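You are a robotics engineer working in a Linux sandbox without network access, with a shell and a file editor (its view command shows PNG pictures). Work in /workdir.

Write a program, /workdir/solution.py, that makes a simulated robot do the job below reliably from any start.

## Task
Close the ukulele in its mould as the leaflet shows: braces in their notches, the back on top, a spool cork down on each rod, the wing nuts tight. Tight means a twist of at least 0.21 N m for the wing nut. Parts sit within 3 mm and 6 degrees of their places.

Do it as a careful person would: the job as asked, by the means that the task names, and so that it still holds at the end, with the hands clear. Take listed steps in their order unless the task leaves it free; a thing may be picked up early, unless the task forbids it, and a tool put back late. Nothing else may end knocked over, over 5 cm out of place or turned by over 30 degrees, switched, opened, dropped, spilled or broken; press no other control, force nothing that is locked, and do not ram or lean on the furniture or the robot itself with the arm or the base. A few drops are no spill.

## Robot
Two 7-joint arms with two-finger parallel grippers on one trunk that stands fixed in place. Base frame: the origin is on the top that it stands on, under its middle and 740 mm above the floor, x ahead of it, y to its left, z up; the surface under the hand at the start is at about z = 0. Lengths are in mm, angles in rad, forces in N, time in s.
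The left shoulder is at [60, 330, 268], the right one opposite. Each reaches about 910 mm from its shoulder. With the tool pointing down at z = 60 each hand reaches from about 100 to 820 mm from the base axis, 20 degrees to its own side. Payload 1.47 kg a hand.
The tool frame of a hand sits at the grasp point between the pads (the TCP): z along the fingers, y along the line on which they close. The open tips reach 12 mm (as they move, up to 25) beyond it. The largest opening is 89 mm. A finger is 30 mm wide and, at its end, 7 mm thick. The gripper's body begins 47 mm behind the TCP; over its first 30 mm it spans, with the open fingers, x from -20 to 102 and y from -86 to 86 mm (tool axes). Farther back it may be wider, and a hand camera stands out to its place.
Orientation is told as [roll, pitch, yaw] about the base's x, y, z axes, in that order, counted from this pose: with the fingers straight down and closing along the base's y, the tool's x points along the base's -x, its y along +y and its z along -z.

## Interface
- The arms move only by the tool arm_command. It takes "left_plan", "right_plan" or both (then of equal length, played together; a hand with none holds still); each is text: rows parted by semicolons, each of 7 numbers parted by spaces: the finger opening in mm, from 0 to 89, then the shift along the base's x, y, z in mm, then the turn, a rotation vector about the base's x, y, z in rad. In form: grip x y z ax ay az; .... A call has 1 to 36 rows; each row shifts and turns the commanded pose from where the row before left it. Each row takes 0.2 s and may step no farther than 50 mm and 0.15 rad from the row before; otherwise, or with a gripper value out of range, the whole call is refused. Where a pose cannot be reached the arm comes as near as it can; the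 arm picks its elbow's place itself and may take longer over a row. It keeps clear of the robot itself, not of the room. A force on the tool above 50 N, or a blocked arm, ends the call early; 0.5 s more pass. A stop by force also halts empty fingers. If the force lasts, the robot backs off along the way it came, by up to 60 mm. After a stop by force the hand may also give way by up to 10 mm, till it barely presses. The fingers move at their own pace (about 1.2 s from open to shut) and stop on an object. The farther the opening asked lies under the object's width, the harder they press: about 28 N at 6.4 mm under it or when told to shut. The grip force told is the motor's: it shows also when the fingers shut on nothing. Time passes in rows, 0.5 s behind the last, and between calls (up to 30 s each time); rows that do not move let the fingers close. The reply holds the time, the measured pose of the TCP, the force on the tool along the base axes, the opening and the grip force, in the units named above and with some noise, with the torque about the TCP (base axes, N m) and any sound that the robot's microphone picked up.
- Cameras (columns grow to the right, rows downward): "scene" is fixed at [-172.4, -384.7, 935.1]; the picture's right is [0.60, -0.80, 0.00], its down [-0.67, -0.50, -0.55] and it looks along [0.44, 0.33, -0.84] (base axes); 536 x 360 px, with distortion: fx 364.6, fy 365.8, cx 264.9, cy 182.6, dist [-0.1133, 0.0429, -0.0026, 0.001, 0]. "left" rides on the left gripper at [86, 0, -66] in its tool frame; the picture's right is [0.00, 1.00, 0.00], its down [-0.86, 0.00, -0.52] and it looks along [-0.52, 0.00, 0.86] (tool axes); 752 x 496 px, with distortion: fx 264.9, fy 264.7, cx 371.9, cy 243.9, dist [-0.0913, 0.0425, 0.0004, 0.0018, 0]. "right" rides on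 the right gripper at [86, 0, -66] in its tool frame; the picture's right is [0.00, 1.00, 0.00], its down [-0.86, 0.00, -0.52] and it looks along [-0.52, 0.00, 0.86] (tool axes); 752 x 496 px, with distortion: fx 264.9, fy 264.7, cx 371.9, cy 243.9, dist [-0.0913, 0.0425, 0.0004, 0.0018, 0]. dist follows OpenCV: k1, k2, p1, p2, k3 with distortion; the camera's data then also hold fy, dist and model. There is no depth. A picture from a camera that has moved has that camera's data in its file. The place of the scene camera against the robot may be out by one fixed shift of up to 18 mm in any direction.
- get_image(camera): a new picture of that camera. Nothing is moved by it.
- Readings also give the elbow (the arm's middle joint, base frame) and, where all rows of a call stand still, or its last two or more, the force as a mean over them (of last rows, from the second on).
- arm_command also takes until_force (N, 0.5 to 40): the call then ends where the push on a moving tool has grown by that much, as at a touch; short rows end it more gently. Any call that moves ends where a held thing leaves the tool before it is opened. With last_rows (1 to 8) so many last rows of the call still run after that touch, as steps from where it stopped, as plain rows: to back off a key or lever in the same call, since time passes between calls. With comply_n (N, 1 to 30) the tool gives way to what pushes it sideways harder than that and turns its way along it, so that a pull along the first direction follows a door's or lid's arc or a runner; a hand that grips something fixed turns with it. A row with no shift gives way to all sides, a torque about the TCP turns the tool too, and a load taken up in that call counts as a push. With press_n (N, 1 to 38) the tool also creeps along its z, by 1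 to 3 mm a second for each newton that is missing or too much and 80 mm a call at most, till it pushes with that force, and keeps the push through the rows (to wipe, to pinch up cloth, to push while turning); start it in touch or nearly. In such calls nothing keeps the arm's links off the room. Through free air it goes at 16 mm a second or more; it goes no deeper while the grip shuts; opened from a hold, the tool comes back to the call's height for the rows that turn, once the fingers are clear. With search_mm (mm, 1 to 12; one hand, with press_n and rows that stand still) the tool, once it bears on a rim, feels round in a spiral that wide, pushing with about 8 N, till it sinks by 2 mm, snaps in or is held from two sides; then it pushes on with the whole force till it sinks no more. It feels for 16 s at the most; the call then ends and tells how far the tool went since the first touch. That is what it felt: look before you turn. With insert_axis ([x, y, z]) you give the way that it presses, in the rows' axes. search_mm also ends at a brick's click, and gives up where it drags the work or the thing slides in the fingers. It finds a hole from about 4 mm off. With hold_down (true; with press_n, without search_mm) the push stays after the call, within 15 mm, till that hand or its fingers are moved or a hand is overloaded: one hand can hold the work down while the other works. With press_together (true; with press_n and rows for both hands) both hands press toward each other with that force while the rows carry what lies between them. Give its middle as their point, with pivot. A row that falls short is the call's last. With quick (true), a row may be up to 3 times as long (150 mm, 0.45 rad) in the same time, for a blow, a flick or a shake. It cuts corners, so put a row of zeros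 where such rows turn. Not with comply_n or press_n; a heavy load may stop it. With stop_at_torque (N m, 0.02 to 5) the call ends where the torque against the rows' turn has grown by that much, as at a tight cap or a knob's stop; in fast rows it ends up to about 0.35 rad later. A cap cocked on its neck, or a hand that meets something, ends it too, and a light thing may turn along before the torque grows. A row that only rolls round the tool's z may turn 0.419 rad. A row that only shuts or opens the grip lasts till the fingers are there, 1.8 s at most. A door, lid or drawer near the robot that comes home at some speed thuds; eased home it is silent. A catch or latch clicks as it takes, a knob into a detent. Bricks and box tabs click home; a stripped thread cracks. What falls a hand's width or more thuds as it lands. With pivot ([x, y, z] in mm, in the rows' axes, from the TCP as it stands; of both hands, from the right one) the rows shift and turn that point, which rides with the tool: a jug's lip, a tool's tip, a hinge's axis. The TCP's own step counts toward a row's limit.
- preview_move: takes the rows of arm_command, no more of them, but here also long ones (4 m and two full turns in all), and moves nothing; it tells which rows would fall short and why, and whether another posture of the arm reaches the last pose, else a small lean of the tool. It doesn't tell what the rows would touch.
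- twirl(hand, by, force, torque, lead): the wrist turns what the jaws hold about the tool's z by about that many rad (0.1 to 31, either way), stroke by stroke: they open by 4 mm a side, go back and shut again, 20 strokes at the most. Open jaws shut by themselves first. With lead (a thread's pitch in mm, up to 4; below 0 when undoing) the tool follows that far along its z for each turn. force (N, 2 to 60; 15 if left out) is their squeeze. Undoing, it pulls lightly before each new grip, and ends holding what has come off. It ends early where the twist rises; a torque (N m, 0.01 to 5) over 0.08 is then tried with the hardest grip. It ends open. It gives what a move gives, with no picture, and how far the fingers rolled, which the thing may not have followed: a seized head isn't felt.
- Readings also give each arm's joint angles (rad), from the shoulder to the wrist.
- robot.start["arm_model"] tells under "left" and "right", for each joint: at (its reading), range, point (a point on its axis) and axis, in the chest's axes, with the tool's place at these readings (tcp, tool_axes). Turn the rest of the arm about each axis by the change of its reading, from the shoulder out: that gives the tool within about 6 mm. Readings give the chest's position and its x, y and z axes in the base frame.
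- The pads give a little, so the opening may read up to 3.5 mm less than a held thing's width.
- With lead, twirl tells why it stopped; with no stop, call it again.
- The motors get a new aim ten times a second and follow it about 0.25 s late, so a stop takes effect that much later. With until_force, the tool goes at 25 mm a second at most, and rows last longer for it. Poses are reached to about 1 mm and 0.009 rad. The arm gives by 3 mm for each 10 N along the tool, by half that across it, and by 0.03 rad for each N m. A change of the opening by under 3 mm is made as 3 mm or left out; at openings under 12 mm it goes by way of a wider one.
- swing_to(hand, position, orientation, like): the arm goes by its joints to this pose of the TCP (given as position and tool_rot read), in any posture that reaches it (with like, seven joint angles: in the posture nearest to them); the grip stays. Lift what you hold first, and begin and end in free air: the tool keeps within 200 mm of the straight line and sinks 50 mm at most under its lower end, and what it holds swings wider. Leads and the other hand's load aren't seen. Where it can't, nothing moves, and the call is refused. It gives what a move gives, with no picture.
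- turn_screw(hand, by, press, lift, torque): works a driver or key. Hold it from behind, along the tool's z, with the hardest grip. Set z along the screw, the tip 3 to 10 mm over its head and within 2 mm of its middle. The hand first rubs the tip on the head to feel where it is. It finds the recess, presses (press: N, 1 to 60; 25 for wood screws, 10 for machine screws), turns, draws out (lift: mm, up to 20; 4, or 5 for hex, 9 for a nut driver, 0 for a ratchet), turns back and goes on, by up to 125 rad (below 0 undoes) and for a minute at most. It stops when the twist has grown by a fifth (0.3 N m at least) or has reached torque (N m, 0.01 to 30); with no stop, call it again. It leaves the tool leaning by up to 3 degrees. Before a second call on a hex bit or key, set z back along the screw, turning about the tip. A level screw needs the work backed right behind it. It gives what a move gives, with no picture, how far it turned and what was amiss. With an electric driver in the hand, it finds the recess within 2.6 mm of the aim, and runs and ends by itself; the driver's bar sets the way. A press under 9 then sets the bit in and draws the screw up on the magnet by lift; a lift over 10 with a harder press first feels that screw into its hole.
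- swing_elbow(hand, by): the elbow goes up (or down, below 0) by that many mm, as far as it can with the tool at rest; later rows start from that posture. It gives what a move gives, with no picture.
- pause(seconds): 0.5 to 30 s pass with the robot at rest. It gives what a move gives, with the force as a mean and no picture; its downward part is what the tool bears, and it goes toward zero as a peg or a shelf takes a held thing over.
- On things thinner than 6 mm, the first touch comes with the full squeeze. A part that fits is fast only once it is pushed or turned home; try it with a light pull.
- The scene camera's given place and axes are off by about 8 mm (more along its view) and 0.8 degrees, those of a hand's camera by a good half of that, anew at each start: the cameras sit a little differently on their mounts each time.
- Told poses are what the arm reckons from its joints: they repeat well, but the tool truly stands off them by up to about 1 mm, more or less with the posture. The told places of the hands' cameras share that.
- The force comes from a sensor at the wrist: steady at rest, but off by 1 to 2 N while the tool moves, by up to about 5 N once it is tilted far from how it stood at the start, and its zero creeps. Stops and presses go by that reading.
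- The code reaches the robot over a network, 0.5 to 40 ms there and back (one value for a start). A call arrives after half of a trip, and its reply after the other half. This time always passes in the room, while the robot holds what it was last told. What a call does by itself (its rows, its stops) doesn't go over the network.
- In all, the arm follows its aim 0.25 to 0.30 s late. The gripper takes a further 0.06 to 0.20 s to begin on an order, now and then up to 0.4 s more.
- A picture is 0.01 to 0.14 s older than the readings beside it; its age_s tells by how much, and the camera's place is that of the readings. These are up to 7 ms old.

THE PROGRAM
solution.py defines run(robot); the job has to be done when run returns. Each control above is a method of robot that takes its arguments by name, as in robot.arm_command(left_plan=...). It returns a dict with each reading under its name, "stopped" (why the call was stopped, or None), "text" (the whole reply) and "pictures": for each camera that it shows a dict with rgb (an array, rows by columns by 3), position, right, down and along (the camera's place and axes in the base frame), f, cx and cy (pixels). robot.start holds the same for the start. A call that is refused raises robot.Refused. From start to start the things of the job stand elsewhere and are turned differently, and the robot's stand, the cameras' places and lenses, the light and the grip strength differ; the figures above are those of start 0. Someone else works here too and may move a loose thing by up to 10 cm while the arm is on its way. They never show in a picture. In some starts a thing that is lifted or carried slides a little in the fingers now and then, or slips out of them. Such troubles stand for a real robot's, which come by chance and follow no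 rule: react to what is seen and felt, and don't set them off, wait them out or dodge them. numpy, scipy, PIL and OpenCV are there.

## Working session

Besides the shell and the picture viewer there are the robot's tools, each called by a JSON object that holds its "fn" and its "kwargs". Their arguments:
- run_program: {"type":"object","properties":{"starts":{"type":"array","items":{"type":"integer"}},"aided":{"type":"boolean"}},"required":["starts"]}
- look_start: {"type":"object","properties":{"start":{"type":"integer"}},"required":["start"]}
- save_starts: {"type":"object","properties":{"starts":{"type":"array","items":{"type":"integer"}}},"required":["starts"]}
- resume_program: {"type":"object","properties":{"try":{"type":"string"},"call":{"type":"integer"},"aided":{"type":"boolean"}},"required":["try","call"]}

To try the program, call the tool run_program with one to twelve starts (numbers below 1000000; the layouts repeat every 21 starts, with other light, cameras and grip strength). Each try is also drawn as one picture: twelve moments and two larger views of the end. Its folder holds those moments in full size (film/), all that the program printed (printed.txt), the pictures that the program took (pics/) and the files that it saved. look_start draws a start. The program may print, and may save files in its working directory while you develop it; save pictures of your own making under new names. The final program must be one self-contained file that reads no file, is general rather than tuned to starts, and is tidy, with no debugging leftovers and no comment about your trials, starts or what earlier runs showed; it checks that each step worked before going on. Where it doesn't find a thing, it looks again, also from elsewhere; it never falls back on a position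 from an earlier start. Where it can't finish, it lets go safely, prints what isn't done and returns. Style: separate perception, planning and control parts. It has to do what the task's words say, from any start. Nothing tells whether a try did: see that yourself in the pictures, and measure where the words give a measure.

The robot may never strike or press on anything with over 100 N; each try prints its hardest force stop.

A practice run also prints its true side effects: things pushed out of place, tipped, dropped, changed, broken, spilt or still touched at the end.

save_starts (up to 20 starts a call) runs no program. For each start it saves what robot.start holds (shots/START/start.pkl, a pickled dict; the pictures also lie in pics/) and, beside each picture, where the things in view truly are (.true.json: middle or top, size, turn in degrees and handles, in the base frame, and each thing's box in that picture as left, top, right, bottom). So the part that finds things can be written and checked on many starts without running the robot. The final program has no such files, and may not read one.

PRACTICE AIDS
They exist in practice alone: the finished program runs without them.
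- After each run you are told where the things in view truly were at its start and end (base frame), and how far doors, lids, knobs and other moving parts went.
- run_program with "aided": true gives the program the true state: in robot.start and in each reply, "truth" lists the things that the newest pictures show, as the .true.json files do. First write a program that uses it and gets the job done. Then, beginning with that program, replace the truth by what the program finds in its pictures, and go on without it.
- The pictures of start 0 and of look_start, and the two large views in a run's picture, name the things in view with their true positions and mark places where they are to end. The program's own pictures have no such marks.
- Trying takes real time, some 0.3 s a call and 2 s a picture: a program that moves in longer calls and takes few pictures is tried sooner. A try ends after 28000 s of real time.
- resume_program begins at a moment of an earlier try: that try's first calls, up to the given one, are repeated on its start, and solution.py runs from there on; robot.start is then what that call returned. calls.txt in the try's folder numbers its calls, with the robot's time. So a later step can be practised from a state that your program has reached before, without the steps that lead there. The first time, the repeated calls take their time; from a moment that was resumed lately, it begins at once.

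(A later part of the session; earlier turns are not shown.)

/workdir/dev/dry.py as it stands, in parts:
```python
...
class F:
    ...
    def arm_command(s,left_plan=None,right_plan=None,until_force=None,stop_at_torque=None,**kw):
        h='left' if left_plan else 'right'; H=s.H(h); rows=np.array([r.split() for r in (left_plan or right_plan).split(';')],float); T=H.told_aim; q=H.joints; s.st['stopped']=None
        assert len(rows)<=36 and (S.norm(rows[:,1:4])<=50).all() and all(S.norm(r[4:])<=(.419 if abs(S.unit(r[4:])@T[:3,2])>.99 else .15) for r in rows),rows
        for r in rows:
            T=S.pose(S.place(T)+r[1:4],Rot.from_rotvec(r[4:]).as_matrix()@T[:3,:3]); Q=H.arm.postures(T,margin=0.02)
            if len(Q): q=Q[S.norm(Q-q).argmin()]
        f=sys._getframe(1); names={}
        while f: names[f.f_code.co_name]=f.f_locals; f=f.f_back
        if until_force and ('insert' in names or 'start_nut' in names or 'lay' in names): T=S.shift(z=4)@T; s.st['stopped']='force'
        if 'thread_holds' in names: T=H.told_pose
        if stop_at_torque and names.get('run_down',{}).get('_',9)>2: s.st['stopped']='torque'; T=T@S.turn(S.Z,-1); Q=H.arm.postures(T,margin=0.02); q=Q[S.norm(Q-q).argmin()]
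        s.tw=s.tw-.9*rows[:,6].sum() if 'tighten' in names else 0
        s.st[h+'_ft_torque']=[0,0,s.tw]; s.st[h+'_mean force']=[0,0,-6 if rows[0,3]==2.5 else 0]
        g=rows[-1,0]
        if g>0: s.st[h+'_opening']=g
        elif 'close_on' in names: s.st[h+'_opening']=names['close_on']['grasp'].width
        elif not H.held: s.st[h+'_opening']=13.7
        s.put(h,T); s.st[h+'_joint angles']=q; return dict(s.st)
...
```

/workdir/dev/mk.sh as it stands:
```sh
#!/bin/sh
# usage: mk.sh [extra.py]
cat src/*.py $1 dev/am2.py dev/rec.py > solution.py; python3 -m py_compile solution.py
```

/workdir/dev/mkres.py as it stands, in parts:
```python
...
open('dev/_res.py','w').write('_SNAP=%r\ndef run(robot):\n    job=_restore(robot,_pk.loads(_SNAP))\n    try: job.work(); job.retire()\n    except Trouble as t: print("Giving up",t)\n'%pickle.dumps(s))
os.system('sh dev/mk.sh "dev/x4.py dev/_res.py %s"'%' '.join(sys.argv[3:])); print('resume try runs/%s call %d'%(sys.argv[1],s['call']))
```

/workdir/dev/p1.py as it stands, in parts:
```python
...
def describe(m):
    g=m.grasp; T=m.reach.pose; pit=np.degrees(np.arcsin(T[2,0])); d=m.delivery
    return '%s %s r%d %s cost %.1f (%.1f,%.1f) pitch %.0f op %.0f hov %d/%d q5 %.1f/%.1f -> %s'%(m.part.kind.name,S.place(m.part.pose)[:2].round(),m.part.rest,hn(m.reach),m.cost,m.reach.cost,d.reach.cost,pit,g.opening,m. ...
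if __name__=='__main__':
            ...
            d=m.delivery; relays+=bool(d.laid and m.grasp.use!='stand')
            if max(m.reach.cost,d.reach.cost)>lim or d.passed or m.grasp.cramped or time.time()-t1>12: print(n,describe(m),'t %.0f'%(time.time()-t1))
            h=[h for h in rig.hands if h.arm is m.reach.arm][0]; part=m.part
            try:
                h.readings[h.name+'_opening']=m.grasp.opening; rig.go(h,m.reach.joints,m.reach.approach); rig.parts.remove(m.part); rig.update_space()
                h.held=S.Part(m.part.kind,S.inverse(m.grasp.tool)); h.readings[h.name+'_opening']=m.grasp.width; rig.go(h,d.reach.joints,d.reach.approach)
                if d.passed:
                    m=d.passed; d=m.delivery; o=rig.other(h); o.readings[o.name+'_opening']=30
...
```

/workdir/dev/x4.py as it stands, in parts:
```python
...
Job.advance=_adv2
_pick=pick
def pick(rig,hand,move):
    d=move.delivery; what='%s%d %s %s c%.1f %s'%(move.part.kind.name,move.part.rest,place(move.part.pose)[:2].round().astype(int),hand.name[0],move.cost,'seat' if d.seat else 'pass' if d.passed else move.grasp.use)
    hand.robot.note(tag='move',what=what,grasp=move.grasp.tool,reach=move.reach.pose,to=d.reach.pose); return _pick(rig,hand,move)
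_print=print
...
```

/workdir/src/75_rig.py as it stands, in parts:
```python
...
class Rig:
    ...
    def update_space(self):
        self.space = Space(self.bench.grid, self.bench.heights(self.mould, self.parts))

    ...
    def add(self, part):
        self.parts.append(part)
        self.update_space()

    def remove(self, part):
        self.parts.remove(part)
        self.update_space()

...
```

```bash
cd /workdir && cat src/77_handling.py src/80_job.py
```

```text
# ======================================================================================
# Control: taking parts and putting them down
# ======================================================================================

def close_on(hand, part, grasp):
    """Shuts the fingers on a part; they centre it and square it to the pads."""
    planned = inverse(grasp.tool)
    x, _, z = place(inverse(hand.pose) @ part.pose) - place(planned)
    hand.set_grip(0)
    may_turn = part.kind is NUT and part.rest != UPRIGHT
    least, most = (10, 35) if may_turn else (max(grasp.width - 2.5, 1.5), grasp.width + 2)
    if not least < hand.opening < most:
        hand.set_grip(max(grasp.opening, round(hand.opening + 6)))
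        raise Trouble(f'the fingers missed the {part.kind.name}')
    hand.held, hand.grasp = Part(part.kind, shift(x, 0, z) @ planned, part.rest), grasp


def let_go(hand):
    hand.held = None
    hand.set_grip(max(hand.grasp.opening, round(hand.opening + 9)))


def look_at_held(rig, hand):
    """Learns from a picture how the part sits in the fingers; these hide a nut."""
    picture = rig.look(hand)
    if hand.held.kind is not NUT:
        seen = in_fingers(hand.held, picture)
        if seen.belief > 0.55:
            hand.held = seen


def come_down(rig, hand, move):
    """Lowers the tool to a part, after a look from above and one from close by; tells whether it got there.

    It stays up if the part has gone, or if that lies so differently that the move is better planned anew."""
    part, grasp, reach = move.part, move.grasp, move.reach
    on_spot, rest = inverse(part.spot) @ reach.pose, part.rest
    hand.set_grip(grasp.opening)
    rig.go(hand, reach.joints, reach.approach)
    pictures = [rig.look(hand)]
    hand.move_to(shift(z=42) @ reach.pose)
    if not rig.sight(part, pictures + [rig.look(hand)]):
        return False
    target = part.spot @ on_spot
    suits = is_like(target, reach.pose, 12, 0.35) if part.examined else part.rest == rest and is_like(target, reach.pose, 4, 0.15)
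    part.examined = not suits
    if suits and hand.feel_down(target, 24, grasp.sink, step=2.5 if grasp.sink else 5, force=3 if grasp.sink else 4) > 4:
        raise Trouble(f'something is in the way at the {part.kind.name}')
    return suits


def pick(rig, hand, move):
    """Takes a part and lifts it; tells whether it lay as planned."""
    part, grasp = move.part, move.grasp
    if not come_down(rig, hand, move):
        return False
    if hand.readings['stopped']:
        hand.withdraw((0.3 + finger_reach(grasp.width) - finger_reach(grasp.opening)) * Z)
    close_on(hand, part, grasp)
    rig.remove(part)
    hand.withdraw(move.reach.approach)
    look_at_held(rig, hand)
    return True


def drag(rig, hand, move):
    """Presses the shut fingers lightly on a part and draws it along; the next look shows how far it came."""
    part, laid = move.part, move.delivery.laid
    way, planned = place(move.delivery.reach.pose) - place(move.reach.pose), part.spot
    if not come_down(rig, hand, move):
        return
    if not hand.readings['stopped']:
        raise Trouble(f'the fingers missed the {part.kind.name}')
    moved = part.spot @ inverse(planned)
    hand.glide(shift(*moved[:3, :3] @ way) @ hand.aim, step=min(6, norm(way) / 10), press_n=4, insert_axis=[0, 0, -1])
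    rig.remove(part)
    rig.add(replace(laid, pose=moved @ laid.pose))
    hand.withdraw(move.delivery.reach.approach)


def tool_for(hand, goal, height):
    """The tool's pose that has the held part so far above its goal."""
    return shift(z=height) @ goal @ inverse(hand.held.pose)


def lay(rig, hand, delivery):
    """Puts the held part down on the bench."""
    reach = delivery.reach
    rig.go(hand, reach.joints, reach.approach)
    hand.move_to(shift(z=30) @ reach.pose)
    hand.feel_down(reach.pose, 12, 6, step=2.5, force=2.5)
    let_go(hand)
    rig.add(replace(delivery.laid))
    hand.withdraw(reach.approach)


def pass_on(rig, hand, delivery):
    """Holds a part out to the other hand, which takes it."""
    move, other = delivery.passed, rig.other(hand)
    other.set_grip(move.grasp.opening)
    rig.go(hand, delivery.reach.joints)
    look_at_held(rig, hand)
    hand.move_to(tool_for(hand, move.part.pose, 0))
    if not rig.swing(other, move.reach.joints):
        raise Trouble(f'no way for the {other.name} arm')
    hand.check_hold()
    offered = replace(hand.held, pose=hand.pose @ hand.held.pose, rest=move.part.rest)
    rig.look(other)
    target = offered.pose @ move.grasp.tool
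    try:
        if other.glide(target @ shift(z=-30), target, step=5, until_force=5):
            raise Trouble('the hands are in the way of each other')
        close_on(other, offered, move.grasp)
    except Trouble:
        other.glide(target @ shift(z=-80))
        raise
    let_go(hand)
    hand.withdraw(-80 * hand.aim[:3, 2])


def come_over_seat(rig, hand, delivery):
    """Brings the held part over its seat; gives the pose that it is to have there."""
    reach, seat = delivery.reach, delivery.seat
    goal = reach.pose @ inverse(hand.grasp.tool)
    rig.go(hand, reach.joints, reach.approach)
    hand.move_to(tool_for(hand, goal, seat.entry + 25))
    look_at_held(rig, hand)
    return goal


def lower_onto(hand, goal, entry, force):
    """Lowers the held part toward its goal until it touches; gives how far above the goal that is."""
    return hand.feel_down(tool_for(hand, goal, 0), entry + 3, 4, step=2.5, force=force)


def asides_for(kind):
    """The small shifts to try in turn when a part meets an edge. The pads leave a brace unsure along its length."""
    if kind in BRACES:
        return np.array([(0, 0, 0), (0.9, 0, 0), (-0.9, 0, 0), (1.8, 0, 0), (-1.8, 0, 0), (0, 0.8, 0), (0, -0.8, 0),
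                         (2.7, 0, 0), (-2.7, 0, 0)])
    return np.vstack([np.zeros(3), circle(1.2, count=3 if kind is SPOOL else 6)])


def insert(rig, hand, delivery):
    """Lowers the held part into its seat; where it meets an edge, it feels for the way in."""
    seat, goal = delivery.seat, come_over_seat(rig, hand, delivery)
    for aside in asides_for(seat.kind):
        aim = goal @ shift(*aside)
        high = lower_onto(hand, aim, seat.entry, 3.5)
        if seat.kind is SPOOL and abs(high - seat.entry) < 6:
            hand.play(np.zeros((3, 6)), press_n=9, search_mm=5, insert_axis=[0, 0, -1])
            high = place(hand.pose @ hand.held.pose)[2] - place(goal)[2]
        elif 1.5 < high < seat.entry - 6:
            high = hand.feel_down(tool_for(hand, aim, 0), high, 4, step=1.5, force=7)
        if abs(high) < 2.5:
            break
        hand.move_to(tool_for(hand, aim, max(seat.entry, high) + 4))
    else:
        raise Trouble(f'the {seat.kind.name} does not go into its place')
    let_go(hand)
    seat.part, seat.done = Part(seat.kind, goal), True
    rig.add(seat.part)
    hand.withdraw(delivery.reach.approach)
    if seat.kind is not SPOOL and in_seat(seat.part, rig.look(hand)) < 0.3:
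        recheck(rig, seat)


def recheck(rig, seat):
    """A part that was felt to go home doesn't show there: its seat is open again if it shows somewhere else."""
    rig.remove(seat.part)
    if rig.look_for(seat.kind, place(seat.part.pose)) and any(part.kind is seat.kind for part in rig.parts):
        seat.part, seat.done = None, False
        raise Trouble(f'the {seat.kind.name} has not stayed in its place')
    rig.add(seat.part)


# ======================================================================================
# Control: the wing nuts
# ======================================================================================

THREAD_PITCH = 1.0
NUT_TRAVEL = 6.0  # from the rod's tip down to the spool
TIGHT = 0.44  # N m, well over the least twist that counts
NUT_STIFFNESS = 0.9  # N m for each rad that a nut turns after it has met its spool


def screw_rows(angle):
    """Rows that turn the tool clockwise, as seen from above, and follow the thread."""
    count = 1 + int(abs(angle) / 0.4)
    return np.tile((0, 0, -THREAD_PITCH * angle / (2 * math.pi), 0, 0, -angle), (count, 1)) / count


def thread_holds(hand):
    """Pulls lightly at a nut: the hand does not rise if the thread has taken it."""
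    start, height = hand.aim, place(hand.pose)[2]
    hand.glide(shift(z=height + 3 - place(start)[2]) @ start)
    risen = place(hand.pose)[2] - height
    hand.glide(shift(z=height - place(start)[2]) @ start)
    return risen < 1.2


def start_nut(rig, hand, delivery):
    """Sets the held nut on its rod and gives it half a turn, till the thread holds it."""
    goal = come_over_seat(rig, hand, delivery)
    for aside in (0, 1.5, -1.5):
        aim = goal @ shift(aside)
        high = lower_onto(hand, aim, 0, 3)
        if not -3 < high < 6:
            break
        hand.play(np.vstack([(0, 0, -0.8, 0, 0, 0), screw_rows(math.pi)]))
        if thread_holds(hand):
            hand.held = None
            delivery.seat.part = Part(NUT, shift(z=-NUT_TRAVEL) @ goal)
            rig.add(delivery.seat.part)
            return
        hand.withdraw(6 * Z)
        hand.play(screw_rows(-math.pi))
    raise Trouble('the wing nut does not take on its thread')


def tighten(hand, room, zero):
    """Turns a gripped nut on in small steps, by so many rad at most; tells whether it is tight."""
    while True:
        felt = hand.reading('ft_torque')[2] - zero
        if felt > TIGHT - 0.08:
            felt = hand.mean('ft_torque', 4)[2] - zero
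        if felt > TIGHT or room < 0.03:
            return felt > TIGHT
        angle = min(room, np.clip((TIGHT + 0.02 - felt) / NUT_STIFFNESS, 0.04, 0.2))
        hand.play(screw_rows(angle))
        room -= angle


def run_down(hand, start):
    """Turns a started nut down by its hub, half a turn at a time from the tool's pose start on, till it is tight.

    Tells whether there is a nut on the rod."""
    def turned():
        return NUT_ROLL / 2 - wrap(heading(hand.aim) - heading(start) + NUT_ROLL / 2)

    for _ in range(18):
        hand.set_grip(BY_THE_HUB.opening)
        back = np.r_[place(start) - place(hand.pose), 0, 0, min(turned(), math.pi)]
        hand.play(np.tile(back / 9, (9, 1)))
        zero = hand.reading('ft_torque')[2]
        hand.set_grip(0)
        if 4 < hand.opening < 8:
            return False
        if not 10 < hand.opening < 35:
            raise Trouble('the fingers missed the hub of the wing nut')
        before = hand.pose
        while turned() < math.pi - 0.02 and hand.play(screw_rows(math.pi - turned()), stop_at_torque=0.12):
            if tighten(hand, min(1.0, NUT_ROLL - turned()), zero):
                return True
        if hand.pose[:3, 0] @ before[:3, 0] < -0.98:  # the nut's axis lies midway between the ends of a half turn
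            start = shift(*((place(before) + place(hand.pose)) / 2 - place(start))[:2] / 2) @ start
    raise Trouble('the wing nut does not get tight')


def screw_on(rig, hand, delivery):
    """Screws the held nut onto its rod, or goes on with one that is there."""
    seat, reach = delivery.seat, delivery.reach
    start = pose(place(rig.mould @ seat.pose @ shift(z=-NUT_TRAVEL) @ BY_THE_HUB.tool), reach.pose[:3, :3])
    if hand.held:
        start_nut(rig, hand, delivery)
    else:
        hand.set_grip(BY_THE_HUB.opening)
        rig.go(hand, reach.joints, reach.approach)
        hand.move_to(shift(z=35) @ start)
        if hand.feel_down(start, 20, 0, step=4, force=4) > 2:
            raise Trouble('something is in the way at the rod')
    seat.done = run_down(hand, start)
    if seat.done:
        seat.part.pose = hand.pose @ inverse(BY_THE_HUB.tool)
        rig.update_space()
    else:
        rig.lose(seat.part)
        seat.part = None
    hand.set_grip(BY_THE_HUB.opening)
    hand.withdraw(reach.approach)


# ======================================================================================
# Control: the job
# ======================================================================================

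class Job:
    """Fills the seats step by step. Each move is planned anew from what is known at that time."""

    PATIENCE = 30  # so many moves in a row that fill no seat end the job

    def __init__(self, robot):
        self.rig = Rig(robot)
        self.steps = seats_by_step()
        self.shunned = []

    def planner(self, seats):
        rig = self.rig
        return Planner([rig.lone_mover(hand) for hand in rig.hands], rig.mould, rig.floor, seats, rig.on_mat,
                       self.shunned)

    def loose_parts(self, seats):
        seated = [seat.part for step in self.steps for seat in step]
        return [part for part in self.rig.parts if part not in seated and any(seat.kind is part.kind for seat in seats)]

    def attempt(self, action, plan):
        """Carries out a move or a delivery; its pose is shunned from now on if that goes wrong."""
        try:
            return action(self.rig, self.rig.hand_of(plan.reach), plan)
        except Trouble:
            self.shunned.append(plan.reach)
            raise

    def deliver(self, delivery):
        if delivery.passed:
            self.attempt(pass_on, delivery)
            self.deliver(delivery.passed.delivery)
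        else:
            self.attempt(lay if delivery.laid else screw_on if delivery.seat.kind is NUT else insert, delivery)

    def note_nuts_on_rods(self, seats):
        """A nut that slipped out may have come to stand on its rod."""
        for seat, part in itertools.product(seats, self.loose_parts(seats)):
            if seat.kind is NUT and part.rest == UPRIGHT and norm(place(part.pose) - place(self.rig.mould @ seat.pose)) < 8:
                seat.part = part

    def advance(self, seats):
        """One move toward filling one of the seats."""
        self.note_nuts_on_rods(seats)
        started = [seat for seat in seats if seat.part]
        if started:
            planner = self.planner(started)
            deliveries = [planner.into_seat(mover, NUT, BY_THE_HUB) for mover in planner.movers]
            if not any(deliveries):
                raise Trouble('the wing nut is out of reach')
            self.deliver(min(filter(None, deliveries), key=lambda delivery: delivery.cost))
            return
        move = self.planner(seats).best_move(self.loose_parts(seats))
        if move is None:
            self.search(seats[0].kind)
        elif move.grasp.use == 'drag':
            self.attempt(drag, move)
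        elif self.attempt(pick, move):
            self.deliver(move.delivery)

    def search(self, kind):
        """Looks over the whole bench, for parts that are missing and for more room round the others."""
        if not self.rig.look_for(kind):
            raise Trouble(f'no {kind.name} that can be taken is to be seen')

    def put_away(self, hand):
        planner = self.planner([seat for step in self.steps for seat in step if not seat.done])
        mover = planner.movers[hand is self.rig.hands[1]]
        for relays in range(3):
            delivery = planner.onto_bench(mover, hand.held.kind, hand.held.rest, hand.grasp, relays, 0)
            if delivery:
                self.attempt(lay, delivery)
                return
        raise Trouble(f'there is no place to put the {hand.held.kind.name} down')

    def tidy_up(self):
        """Brings the hands into free air, and puts down what they still hold."""
        rig = self.rig
        for hand in rig.hands:
            if hand.held:
                hand.call('pause', seconds=1)
            if hand.held and hand.opening < 1.5:
                rig.lost.append((hand.held.kind, place(hand.pose) * (1, 1, 0)))
                hand.held = None
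            if not hand.held and hand.grip == 0:
                hand.set_grip(BY_THE_HUB.opening)
            rig.back_out(hand)
        for hand in rig.hands:
            if hand.held:
                self.put_away(hand)

    def work(self):
        moves = 0
        for step in self.steps:
            while seats := [seat for seat in step if not seat.done]:
                if moves > self.PATIENCE:
                    raise Trouble(f'no {seats[0].kind.name} gets into its place')
                try:
                    self.tidy_up()
                    while self.rig.lost:
                        self.rig.look_for(*self.rig.lost.pop())
                    self.advance(seats)
                except Trouble as trouble:
                    print(f'Trying again: {trouble}')
                moves = 0 if any(seat.done for seat in seats) else moves + 1

    def retire(self):
        self.tidy_up()
        over_mould = np.array([(*place(self.rig.mould)[:2], z, 160) for z in (100, 300)])
        for hand in self.rig.hands:
            self.rig.make_way(hand, over_mould, 30)


def run(robot):
    job = Job(robot)
    try:
        job.rig.explore()
        try:
            job.work()
        finally:
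            job.retire()
    except Trouble as trouble:
        print(f'Giving up: {trouble}')
    left = [seat.kind.name for step in job.steps for seat in step if not seat.done]
    print('Not in place: ' + ', '.join(left) if left else 'The ukulele is closed and clamped.')
```

```bash
cd /workdir && cat src/70_hand.py src/75_rig.py src/52_check.py
```

```text
# ======================================================================================
# Control: one hand
# ======================================================================================

class Trouble(Exception):
    """A step went otherwise than planned."""


class Refusal(Trouble):
    """The robot would not do what it was told, and nothing moved."""


class Hand:
    """One arm with its gripper and its camera. A held part has its pose in the tool frame."""

    def __init__(self, robot, name, readings):
        self.robot, self.name, self.readings = robot, name, readings
        chest = pose(readings['chest position'], np.array(readings['chest axes']).T)
        self.arm = Arm(readings['arm_model'][name], chest, mirrored=name == 'left')
        self.camera = Camera()
        self.told_aim = self.told_pose
        self.grip = FULLY_OPEN
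        self.held = self.grasp = None

    def reading(self, name):
        return np.array(self.readings[f'{self.name}_{name}'])

    @property
    def told_pose(self):
        roll, pitch, yaw = self.reading('tool_rot')
        return tool_pose(self.reading('position'), yaw, pitch, roll)

    @property
    def pose(self):
        return self.camera.frame @ self.told_pose

    @property
    def aim(self):
        """The pose that the arm was last told to take; the next rows count from there."""
        return self.camera.frame @ self.told_aim

    @property
    def joints(self):
        return self.reading('joint angles')

    @property
    def opening(self):
        return float(self.reading('opening'))

    @property
    def tool_balls(self):
        return np.vstack([tool_balls(self.opening)] + ([part_balls(self.held)] if self.held else []))

    @property
    def balls(self):
        return self.arm.all_balls(self.joints, self.tool_balls)

    def call(self, control, **arguments):
        """Runs one of the robot's controls; gives why it was stopped, or None."""
        try:
            self.readings.update(getattr(self.robot, control)(**arguments))
        except self.robot.Refused as refusal:
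            raise Refusal(f'{control} was refused: {refusal}') from refusal
        return self.readings['stopped']

    def check_hold(self):
        if self.held and self.opening < 1.5:
            raise Trouble(f'the {self.held.kind.name} has slipped out')

    def play(self, rows, **options):
        """Plays rows, each a shift and a rotation vector; gives why that was stopped, or None."""
        plan = '; '.join(' '.join(f'{value:.5f}' for value in (self.grip, *row)) for row in rows)
        stopped = self.call('arm_command', **{self.name + '_plan': plan}, **options)
        path, reached = [self.told_aim], self.told_pose
        for step in map(twist, np.repeat(rows, 20, 0) / 20):
            path.append(pose(place(path[-1]) + place(step), step[:3, :3] @ path[-1][:3, :3]))
        if stopped and 'until_force' in options:
            self.told_aim = min(path, key=lambda T: norm(place(T) - place(reached)))
        else:
            self.told_aim = reached if stopped or 'press_n' in options else path[-1]
        if not is_like(self.told_aim, reached, 8, 0.1):
            self.told_aim = reached
        self.check_hold()
        return stopped

        if opening != self.grip:
            self.grip = opening
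            self.play(np.zeros((1, 6)))

    def glide(self, *targets, step=30.0, turn_step=0.12, **options):
        """Moves along straight lines, so many mm and rad a row; gives why it was stopped, or None."""
        rows = []
        for start, target in zip((self.aim,) + targets, targets):
            offset, rotation = difference(start, target)
            count = min(36 // len(targets), 1 + int(max(norm(offset) / step, norm(rotation) / turn_step)))
            rows += [np.r_[offset, rotation] / count] * count
        return self.play(rows, **options)

    def move_to(self, target, step=30.0):
        """Glides to a pose that has to be reached."""
        stopped = self.glide(target, step=step)
        if stopped or not is_like(self.pose, target, 4, 0.05):
            raise Trouble(f'the {self.name} hand fell short: {stopped}')

    def withdraw(self, offset):
        """Shifts the tool into freer air, as far as the arm can."""
        if self.glide(shift(*offset) @ self.aim):
            raise Trouble(f'the {self.name} hand was stopped: {self.readings["stopped"]}')

    def feel_down(self, target, above, below, step, force):
        """Lowers the tool from above a pose to below it, until it touches; gives how far above it came to rest."""
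        self.glide(shift(z=above) @ target, shift(z=-below) @ target, step=step, until_force=force)
        return place(self.pose)[2] - place(target)[2]

    def mean(self, name, count=1):
        """A reading at rest, as the mean of several."""
        values = []
        for _ in range(count):
            self.play(np.zeros((1, 6)))
            values.append(self.reading(name))
        return np.mean(values, 0)

    def swing(self, joints):
        T = self.arm.forward(joints)
        angles = Rotation.from_matrix((T @ POINTING_DOWN)[:3, :3]).as_euler('xyz')
        stopped = self.call('swing_to', hand=self.name, position=place(T).tolist(), orientation=angles.tolist(),
                            like=joints.tolist())
        self.told_aim = T if is_like(T, self.told_pose, 3, 0.03) and not stopped else self.told_pose
        self.check_hold()
        if stopped:
            raise Trouble(f'the {self.name} arm was stopped: {stopped}')

    def picture(self, other_balls):
        data = self.robot.get_image(camera=self.name)['pictures'][self.name]
        own_balls = self.balls[:len(ARM_BALLS)][self.arm.ball_links < 5]
        return Picture(data, self.camera, self.told_pose, self.opening, np.vstack([CAMERA_POST, own_balls, other_balls]))


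# ======================================================================================
# Control: both arms, and looking around
# ======================================================================================

class Rig:
    """Moves the two arms over the bench and keeps what their cameras have found."""

    def __init__(self, robot):
        readings = dict(robot.start)
        self.hands = [Hand(robot, name, readings) for name in ('right', 'left')]
        self.rng = np.random.default_rng(0)
        self.start_balls = np.vstack([hand.balls for hand in self.hands])
        self.bench = self.blank_bench()
        self.mould = None
        self.parts = []
        self.lost = []
        self.surveys = 0
        self.space = None
        self.update_space()

    def blank_bench(self):
        return Bench([hand.arm.points[0] for hand in self.hands], self.start_balls)

    def update_space(self):
        self.space = Space(self.bench.grid, self.bench.heights(self.mould, self.parts))

    def other(self, hand):
        return self.hands[hand is self.hands[0]]

    def hand_of(self, reach):
        return self.hands[reach.arm is self.hands[1].arm]

    def mover(self, hand):
        return Mover(hand.arm, hand.joints, self.space, self.other(hand).balls)

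    def lone_mover(self, hand):
        """A mover that counts on the other arm to make way."""
        return Mover(hand.arm, hand.joints, self.space, self.other(hand).balls[:len(ARM_BALLS)][:FIXED_BALLS])

    def swing(self, hand, joints):
        """Swings an arm along a free route, and finds another if it strays; tells whether it got there."""
        def follows(q):
            hand.swing(q)
            return abs(hand.joints - q).max() < 0.3

        for attempt in range(3):
            route = self.mover(hand).route(hand.joints, joints, hand.tool_balls, self.rng, direct=not attempt)
            try:
                if route is None or all(map(follows, route)):
                    return route is not None
            except Refusal:
                continue
        return False

    def make_way(self, hand, balls, wanted):
        """Draws an arm in, so that it keeps the wanted gap to some balls if it can."""
        def gap(q):
            own = hand.arm.all_balls(q, hand.tool_balls)[FIXED_BALLS:]
            return min(wanted, ball_gaps(own[:, :3], own[:, 3], balls[:, :3], balls[:, 3]))

        present = gap(hand.joints)
        if present >= wanted:
            return
        mover = self.mover(hand)
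        options = [q for q in waiting_postures(mover) if mover.gap(q, hand.tool_balls) > 35 and gap(q) > present + 5]
        options.sort(key=lambda q: abs(q[0]) / 2 + mover.travel(hand.joints, q) / 4 - gap(q) / 20)
        for q in options[:4]:
            if self.swing(hand, q):
                return

    def go(self, hand, joints, approach=np.zeros(3)):
        """Brings an arm into a posture; the other arm makes way for it and for its approach from there."""
        balls = hand.arm.all_balls(joints, hand.tool_balls)[FIXED_BALLS:]
        needed = [balls, balls - (*approach, 0)]
        self.make_way(self.other(hand), np.vstack(needed), 70)
        if self.swing(hand, joints):
            return
        on_the_way = [hand.arm.all_balls(q, hand.tool_balls) for q in np.linspace(hand.joints, joints, 6)]
        self.make_way(self.other(hand), np.vstack(needed + on_the_way), 200)
        if not self.swing(hand, joints):
            raise Trouble(f'no way for the {hand.name} arm')

    def back_out(self, hand):
        """Lifts a hand that is down among the things."""
        mover = self.mover(hand)
        for height in range(0, 200, 15):
            if mover.tool_gap(shift(z=height) @ hand.pose, hand.tool_balls) > 25 and place(hand.pose)[2] + height > 100:
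                break
        if height:
            hand.glide(shift(z=height) @ hand.pose, step=10, until_force=15)

    def look(self, hand):
        return hand.picture(self.other(hand).balls)

    def view(self, hands, target, eye, yaw):
        """Pictures a target from about the given eye, with the first hand that suits; None if none can."""
        best = None
        for rank, hand in enumerate(hands):
            mover, balls = self.lone_mover(hand), hand.tool_balls
            for cost, T in sorted(views_of(target, eye, yaw), key=lambda view: view[0]):
                if best and best[0] < cost + rank + 0.5:
                    break
                if mover.tool_gap(T, balls) > 30:
                    postures, costs = mover.postures([T], balls, margin=25)
                    costs = costs + cost + rank + 0.15 * mover.travel(hand.joints, postures)
                    if len(costs) and (not best or costs.min() < best[0]):
                        best = costs.min(), hand, postures[costs.argmin()]
        if not best:
            return None
        _, hand, joints = best
        try:
            self.go(hand, joints)
        except Trouble:
            return None
        return self.look(hand)

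    def chart(self, picture, pictures):
        if picture is not None:
            pictures.append(picture)
            self.bench.carve(picture)
            self.update_space()

    def find_the_mould(self):
        """First pictures from high up, along the bench until one shows the mould."""
        pictures = []
        for hand in self.hands:
            hand.withdraw(max(0, TALLEST + 70 - place(hand.pose)[2]) * Z)
        for turn_of, y in enumerate((-130, 150, -400, 450, 100, 650)):
            hand = self.hands[turn_of % 2]
            picture = self.view([hand], (300, y, 0), (300, y, 450), 0)
            if picture is not None and not hand.camera.mat_colour.any():
                learn_mat_colour(hand.camera, [picture])
            self.chart(picture, pictures)
            self.mould = find_mould(pictures[-2:]) if turn_of else None
            if self.mould is not None:
                return pictures
        raise Trouble('the mould is not to be seen')

    def nearer_first(self, target):
        return self.hands[::1 if target[1] < 40 else -1]

    def survey(self):
        """Pictures of the bench all round the mould."""
        pictures = []
        for target, eye, yaw in survey_plan(self.mould, self.surveys):
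            self.chart(self.view(self.nearer_first(target), target, eye, yaw), pictures)
        self.surveys += 1
        return pictures

    def calibrate(self, pictures):
        """Looks at the mould from all sides to learn how each camera sits, then draws the map anew."""
        reckoned = {}
        for hand in self.hands[::-1]:
            for yaw in np.radians((90, 0, -90, 180)):
                self.chart(self.view([hand], place(self.mould), place(self.mould) + (-30, 0, 300), yaw), pictures)
            own = [picture for picture in pictures if picture.camera is hand.camera]
            learn_mat_colour(hand.camera, own)
            reckoned[hand] = calibrate(hand.camera, own, self.mould)
        nearest = reckoned[min(self.hands, key=lambda hand: norm(hand.arm.points[0] - place(self.mould)))]
        self.mould = shift(z=-place(nearest)[2]) @ nearest
        for hand in self.hands:
            hand.camera.frame = shift(*place(self.mould) - place(reckoned[hand]))
        self.bench = self.blank_bench()
        for picture in pictures:
            self.bench.carve(picture)

    def on_mat(self, points):
        return within(self.bench.mat_outline()[:, :2], points[:, :2])

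    @property
    def floor(self):
        tops = [(convex_outline(part.points), 4) for part in self.parts if part.kind is BRACE_REST]
        tops += [(convex_outline(carry(self.mould, BOARD)), BOARD_TOP)]
        for kind, outline in ((BACK, body_line(4, 2.5)), (SPOOL, circle(19, 9))):
            lids = [carry(part.pose, outline) for part in self.parts if part.kind is kind and place(part.pose)[2] > RIM]
            tops += [(lid, round(lid[0, 2], 1)) for lid in lids]
        return Floor(tops)

    def take_stock(self, kind, pictures, grid):
        """Adds the missing parts of a kind that the pictures show; a nut may also lie on the mould."""
        def missing(like):
            return sum(part.kind is like for part in self.parts) < like.count

        before, floor = len(self.parts), self.floor
        for level in sorted({0} | {top for _, top in floor.tops if kind is NUT and top >= BOARD_TOP}):
            for part in find_parts(kind, pictures, grid, floor, level) if kind in BRACES or missing(kind) else ():
                if (missing(part.kind) and self.on_mat(place(part.pose)[None])[0]
                        and not any(overlaps(other, part) for other in self.parts)):
                    self.parts.append(part)
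                    self.bench.take_out(part, pictures)
        self.update_space()
        return len(self.parts) > before

    def add(self, part):
        self.parts.append(part)
        self.update_space()

    def remove(self, part):
        self.parts.remove(part)
        self.update_space()

    def lose(self, part):
        self.remove(part)
        self.lost.append((part.kind, place(part.spot)))

    def sight(self, part, pictures):
        """Moves a known part to where new pictures show it; tells whether it is still about there."""
        pictures = [picture for picture in pictures if shows_enough(picture, part)]
        seen = seen_again(part, pictures, self.floor) if pictures else part
        if seen is None:
            self.lose(part)
            return False
        part.pose, part.rest, part.belief = seen.pose, seen.rest, seen.belief
        self.update_space()
        return True

    def look_for(self, kind, near=None):
        """Looks for a missing part round where it was last, or all over the bench; tells whether it is found."""
        if near is None:
            return self.take_stock(kind, self.survey(), self.work_area)
        pictures, first = [], self.rng.uniform(0, 2 * math.pi)
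        for yaw in first + np.arange(4) * math.pi / 2:
            eye = near * (1, 1, 0) + carry(turn(Z, yaw), (80, 0, 320))
            self.chart(self.view(self.nearer_first(near), near, eye, yaw), pictures)
            if len(pictures) > 1 and self.take_stock(kind, pictures, around(near, 280, 2)):
                return True
        return False

    @property
    def work_area(self):
        y = place(self.mould)[1]
        return Grid((-60, y - 520), (760, y + 480), 2)

    def explore(self):
        pictures = self.find_the_mould()
        pictures += self.survey()
        self.calibrate(pictures)
        for kind in (BRACE_REST, BRACES[0], BACK, SPOOL, NUT):
            self.take_stock(kind, pictures, self.work_area)


# ======================================================================================
# Perception: closer looks
# ======================================================================================

def shows_enough(picture, part):
    return picture.shows(picture.project(part.points)).mean() > 0.3


def seen_again(part, pictures, floor):
    """A lying part as close pictures show it, or None if it has gone. A nut may well lie otherwise than thought."""
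    seen = refine(refine(replace(part), pictures[:1], floor), pictures, floor)
    if part.kind is NUT:
        here = place(part.spot)
        for other in find_parts(NUT, pictures, around(here, 45, 1), floor, here[2]):
            refine(other, pictures, floor, (3, 2, 2))
            if norm(place(other.spot) - here) < 25 and other.belief > seen.belief + 0.02:
                seen = other
    return seen if seen.belief > 0.35 and agreement(part.kind.shape, pictures[-1], seen.pose) > 0.3 else None


def in_fingers(held, picture):
    """The held part as a picture shows it; it may have slid and swivelled between the pads."""
    pads = shift(z=finger_reach(picture.opening) - 5)
    from_tool = inverse(picture.camera.mount)

    def slid(start, v):
        return pads @ twist((v[0], v[1], v[2], 0, v[3], 0)) @ inverse(pads) @ start

    def found_from(x):
        start = shift(x) @ held.pose
        T = slid(start, fit(held.kind.shape, [picture], lambda v, p: from_tool @ slid(start, v),
                            (2, 0.2, 0.5, 0.012), (10, 7, 5, 3, 3)))
        return replace(held, pose=T, belief=agreement(held.kind.shape, picture, picture.pose @ from_tool @ T))

    return max(map(found_from, (0, -3, 3, -7, 7)), key=lambda part: part.belief - norm(place(part.pose) - place(held.pose)) / 100)


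def in_seat(part, picture):
    """How well a picture bears out that a part sits about where it was put."""
    values = fit(part.kind.shape, [picture], lambda v, p: inverse(p.pose) @ part.pose @ twist(v),
                 (0.7, 0.7, 0.5, 0.003, 0.003, 0.01), (4, 3, 2))
    return agreement(part.kind.shape, picture, part.pose @ twist(values))
```

```bash
cd /workdir && python3 - <<'E'
import re
p='dev/p1.py'; s=open(p).read()
s=s.replace("'cramped ' if g.cramped else","'DRAG ' if g.use=='drag' else").replace("m.grasp.cramped","m.grasp.use=='drag'")
s=s.replace("rig.parts.remove(m.part); rig.update_space()\n                h.held","rig.parts.remove(m.part); rig.update_space()\n                if m.grasp.use=='drag': rig.add(d.laid); continue\n                h.held")
open(p,'w').write(s)
p='dev/x4.py'; s=open(p).read()
s=s.replace("""_pick=pick
def pick(rig,hand,move):""","""_come_down=come_down
def come_down(rig,hand,move):""").replace("return _pick(rig,hand,move)","return _come_down(rig,hand,move)")
open(p,'w').write(s)
p='dev/dry.py'; s=open(p).read()
s=s.replace("or 'lay' in names)","or 'lay' in names or 'drag' in names)")
open(p,'w').write(s)
E
cat dev/sv.py dev/fake2.py; grep -n "pick" dev/*.py | grep -v "pickle" | head -20; sh dev/mk.sh dev/x4.py; export OMP_NUM_THREADS=1 OPENBLAS_NUM_THREADS=1; (timeout 550 python3 dev/p1.py 3 22 25 27 35 > v/pa.txt 2>&1 &  timeout 550 python3 dev/p1.py 3 39 40 42 > v/pb.txt 2>&1; wait); cat v/pa.txt v/pb.txt
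```

```text
"""survey replay: replay(run) -> rig with state, pictures"""
import sys,time; sys.path.insert(0,'dev')
from load import *
S=module()
KINDS={k.name:k for k in S.BRACES+[S.BACK,S.SPOOL,S.NUT,S.BRACE_REST]}
def runof(n): return sorted(g for g in glob.glob(f'/workdir/runs/*_start{n}') if os.path.exists(g+'/state.pkl'))[-1].split('/')[-1]
def alltruth(run):
    T={}
    for name,kw,r,t in pickle.load(open(f'/workdir/runs/{run}/log.pkl','rb')):
        for x in r.get('truth') or []:
            if not any(k[0]==x['name'] and np.linalg.norm(np.subtract(k[1],x['centre']))<3 for k in T): T[(x['name'],tuple(x['centre']))]=x
    return list(T.values())
def prep(run):
    st=pickle.load(open(f'/workdir/runs/{run}/state.pkl','rb'))
    cams={h:S.Camera(*v[:3],v[3] if abs(v[3][0,3])<50 else S.shift(*S.place(st['mould'])-S.place(v[3]))) for h,v in st['hands'].items()}; cams,P=pictures(S,run,cams)
    return st,P
def crops(P,xyz,k=4,r=70,sc=4,items=()):
    Q=sorted((p for p in P if p.shows(p.project(np.array([xyz],float)))[0]),key=lambda p:np.linalg.norm(S.place(p.pose)-xyz))[:k]; out=[]
    for p in Q:
        u,v=(p.project(np.array([xyz],float))[0]*sc).astype(int); im=overlay(S,p,items,sc); im=cv2.copyMakeBorder(im,r*sc,r*sc,r*sc,r*sc,cv2.BORDER_CONSTANT); out.append(im[v:v+2*r*sc,u:u+2*r*sc])
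    while len(out)<k: out.append(np.zeros((2*r*sc,2*r*sc,3),np.uint8))
    return np.hstack(out)
"""kinematic fake: pictures are stubbed; uses a rough true map"""
import sys,time; sys.path.insert(0,'dev')
from load import *
S=module()
MY={0:90,1:40,2:40,3:90,4:140,5:340,6:40,7:40,8:40,9:90,10:140,11:40,12:340,13:40,14:490,15:-10,16:140,17:540,18:90,19:140,20:40}
class F:
    class Refused(Exception): pass
    def __init__(s,n):
        s.start=pickle.load(open(f'shots/{n}/start.pkl','rb')); s.st={k:v for k,v in s.start.items() if k!='pictures'}; s.n=0; s.sw=0
    def swing_to(s,hand,position,orientation,like): s.sw+=1; s.st[hand+'_joint angles']=like; s.st[hand+'_position']=position; s.st[hand+'_tool_rot']=orientation; return dict(s.st)
if __name__=='__main__':
  for n in map(int,sys.argv[1:]):
    f=F(n); rig=S.Rig(f); mx=308 if n in(0,15) else 358; t=time.time()
    rig.look=lambda h:(h.name,S.carry(h.pose,(86,0,-66)).round(),np.degrees(h.reading('tool_rot')).round(),h.joints.round(1))
    print(rig.view([rig.hands[0]],(300,-130,0),(300,-130,450),0)); print(rig.view([rig.hands[1]],(300,150,0),(300,150,450),0))
    rig.mould=S.shift(mx,MY[n]); rig.bench.mat_views[rig.bench.mask(S.corners((-40,mx+392),(MY[n]-1150,MY[n]+360),(0,))[[0,1,3,2]])]=1; rig.update_space()
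    for tg,eye,yaw in S.survey_plan(rig.mould,0): print(eye,round(yaw,1),rig.view(rig.hands[::1 if tg[1]<40 else -1],tg,eye,yaw),f.sw)
    print(time.time()-t)
dev/_all.py:1897:def pick(rig, hand, move):
dev/_all.py:2155:        elif self.attempt(pick, move):
dev/h1.py:4:    R=recal(run,recs(run,['pick','come_over_seat']))
dev/n1.py:8:  for r in recs(run,['pick']):
dev/tru.py:1:"""nt.py RUN: estimate against truth at each pick look"""
dev/tru.py:5:for r in recs(run,['pick']):
dev/x5.py:7:        if pick(rig,hand,m): break
22 NO MOVE [('long brace', array([240.,  25.]), 0)] 1
22 wing nut [ 466. -211.] r1 L cost 7.8 (2.4,3.5) pitch -0 op 42 hov 90/90 q5 -0.2/-1.9 -> up [599. 281.] t 1
22 wing nut [ 406. -236.] r1 L cost 10.1 (4.8,3.4) pitch -0 op 47 hov 90/90 q5 0.3/2.2 -> up [599. 281.] t 1
22 wing nut [102. -73.] r1 L cost 6.3 (0.6,3.4) pitch 0 op 47 hov 90/90 q5 -0.0/2.2 -> up [599. 281.] t 1
22 wing nut [ 376. -213.] r1 L cost 6.3 (0.6,3.4) pitch 0 op 47 hov 90/90 q5 -0.0/2.2 -> up [599. 281.] t 1
22 wing nut [ 376. -213.] r1 L cost 6.5 (0.6,3.4) pitch 0 op 47 hov 90/90 q5 -0.0/2.2 -> up [599. 281.] t 1
22 moves 22 relays 3 swings 82 time 28
25 wing nut [ 394. -113.] r1 R cost 5.5 (0.4,3.0) pitch 0 op 47 hov 90/90 q5 -0.0/-1.7 -> up [ 557. -179.] t 1
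25 wing nut [ 125. -232.] r1 L cost 13.2 (3.1,1.6) pitch -17 op 47 hov 90/90 q5 0.4/-0.4 -> RELAY [ 289. -105.] t 1
25 moves 22 relays 3 swings 78 time 25
27 short brace [193. 327.] r0 R cost 4.0 (3.3,0.6) pitch -8 op 24 hov 90/90 q5 0.1/-0.2 -> seat t 0
27 spool [82. 20.] r0 L cost 4.2 (3.6,0.6) pitch -29 op 55 hov 90/90 q5 0.8/-0.2 -> seat t 1
27 wing nut [ 207. -198.] r1 L cost 6.1 (0.5,3.0) pitch -0 op 47 hov 90/90 q5 0.0/0.1 -> up [317. 300.] t 1
27 wing nut [ 539. -236.] r1 R cost 11.4 (5.2,5.1) pitch -0 op 42 hov 130/90 q5 0.0/1.0 -> up [ 397. -210.] t 1
27 wing nut [412. 303.] r1 L cost 5.8 (0.3,4.0) pitch 0 op 47 hov 90/90 q5 0.0/-1.3 -> up [497. 340.] t 1
27 wing nut [494. 112.] r1 R cost 17.4 (7.4,2.8) pitch 9 op 37 hov 130/90 q5 0.1/-0.4 -> RELAY [ 405. -214.] t 2
27 wing nut [ 405. -214.] r1 R cost 5.9 (0.4,3.0) pitch 0 op 47 hov 90/90 q5 -0.0/-1.9 -> up [ 557. -280.] t 1
27 wing nut [ 177. -328.] r1 L cost 18.0 (8.1,1.3) pitch -17 op 45 hov 90/90 q5 0.3/-0.3 -> RELAY [407. 301.] t 1
27 wing nut [407. 301.] r1 L cost 6.5 (0.3,3.1) pitch 0 op 47 hov 90/90 q5 -0.0/0.1 -> up [317. 280.] t 1
27 moves 22 relays 3 swings 91 time 32
35 short brace [229. 684.] r1 L cost 12.4 (2.5,2.7) pitch -9 op 22 hov 90/0 q5 -0.0/0.9 -> PASS short brace [220.   0.] r0 R cost 7.3 (2.5,1.6) pitch 0 op 30 hov 56/90 q5 0.7/0.1 -> RELAY [127.  50.] t 1
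35 spool [ 64. 223.] r0 L cost 3.9 (3.4,0.5) pitch -29 op 55 hov 90/90 q5 -0.2/0.1 -> seat t 0
35 wing nut [405. 294.] r1 L cost 6.0 (0.3,4.0) pitch -0 op 47 hov 90/90 q5 0.0/2.7 -> up [547. 160.] t 1
35 wing nut [249. 232.] r1 R cost 7.1 (1.8,3.6) pitch -0 op 47 hov 90/90 q5 -0.3/-1.3 -> up [447. 240.] t 1
35 wing nut [281. 324.] r1 L cost 14.7 (4.9,0.9) pitch -0 op 42 hov 90/90 q5 -0.4/-0.0 -> RELAY [393. 232.] t 2
35 wing nut [393. 232.] r1 L cost 6.4 (0.2,4.0) pitch 0 op 47 hov 90/90 q5 0.0/2.7 -> up [547. 160.] t 1
35 wing nut [491. 488.] r1 L cost 14.4 (4.8,1.0) pitch 9 op 47 hov 130/90 q5 -0.0/0.2 -> RELAY [404. 244.] t 2
35 wing nut [404. 244.] r1 L cost 5.9 (0.3,4.0) pitch 0 op 47 hov 90/90 q5 -0.0/2.7 -> up [547. 160.] t 1
35 wing nut [130. 379.] r1 L cost 17.3 (8.0,1.9) pitch 46 op 46 hov 90/90 q5 -0.3/0.6 -> RELAY [ 74. 645.] t 1
35 moves 23 relays 3 swings 74 time 24
39 NO MOVE [('long brace', array([237.,  61.]), 0)] 0
39 wing nut [ 573. -314.] r1 R cost 6.5 (0.4,3.3) pitch -0 op 47 hov 90/90 q5 0.0/0.2 -> up [ 299. -229.] t 1
39 wing nut [ 274. -147.] r1 L cost 6.7 (0.7,3.2) pitch -0 op 47 hov 90/90 q5 0.0/0.0 -> up [329. 311.] t 1
39 wing nut [103.  91.] r1 R cost 8.9 (3.3,3.5) pitch 0 op 47 hov 90/90 q5 0.0/-1.8 -> up [429. 311.] t 1
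39 wing nut [472. -84.] r1 R cost 13.0 (3.2,1.0) pitch -0 op 47 hov 90/90 q5 -0.0/0.0 -> RELAY [ 385. -216.] t 1
39 moves 20 relays 1 swings 68 time 21
40 middle brace [169. 108.] r1 R cost 17.9 (0.7,0.7) pitch 0 op 0 hov 90/90 q5 0.0/0.0 -> DRAG [164. -32.] t 5
40 middle brace [164. -32.] r1 R cost 12.2 (2.2,2.8) pitch -8 op 30 hov 90/0 q5 0.0/1.6 -> PASS middle brace [300.   0.] r0 L cost 7.2 (2.4,1.3) pitch 0 op 30 hov 56/90 q5 1.0/-0.0 -> RELAY [488. 439.] t 1
40 wing nut [ 534. -153.] r1 R cost 5.9 (0.6,3.6) pitch -0 op 47 hov 90/90 q5 -0.0/0.7 -> up [278. -81.] t 1
40 wing nut [ 430. -148.] r1 R cost 6.1 (0.4,3.1) pitch -0 op 47 hov 90/90 q5 0.0/-1.8 -> up [ 558. -181.] t 1
40 moves 22 relays 2 swings 73 time 29
42 spool [-19. -84.] r0 L cost 4.1 (3.6,0.5) pitch -29 op 55 hov 90/90 q5 -0.5/-0.1 -> seat t 0
42 wing nut [ 247. -134.] r1 L cost 5.8 (0.3,3.6) pitch -0 op 47 hov 90/90 q5 0.0/-1.4 -> up [ 417. -140.] t 1
42 wing nut [ 592. -114.] r1 R cost 12.4 (3.1,1.3) pitch -29 op 46 hov 300/90 q5 0.5/-0.8 -> RELAY [ 511. -217.] t 1
42 wing nut [ 511. -217.] r1 R cost 5.5 (0.3,3.3) pitch 0 op 47 hov 90/90 q5 -0.0/0.7 -> up [ 227. -130.] t 1
42 wing nut [ 264. -164.] r1 L cost 6.2 (0.3,3.7) pitch 0 op 47 hov 90/90 q5 -0.0/-2.2 -> up [ 507. -210.] t 1
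42 moves 22 relays 3 swings 83 time 26
```

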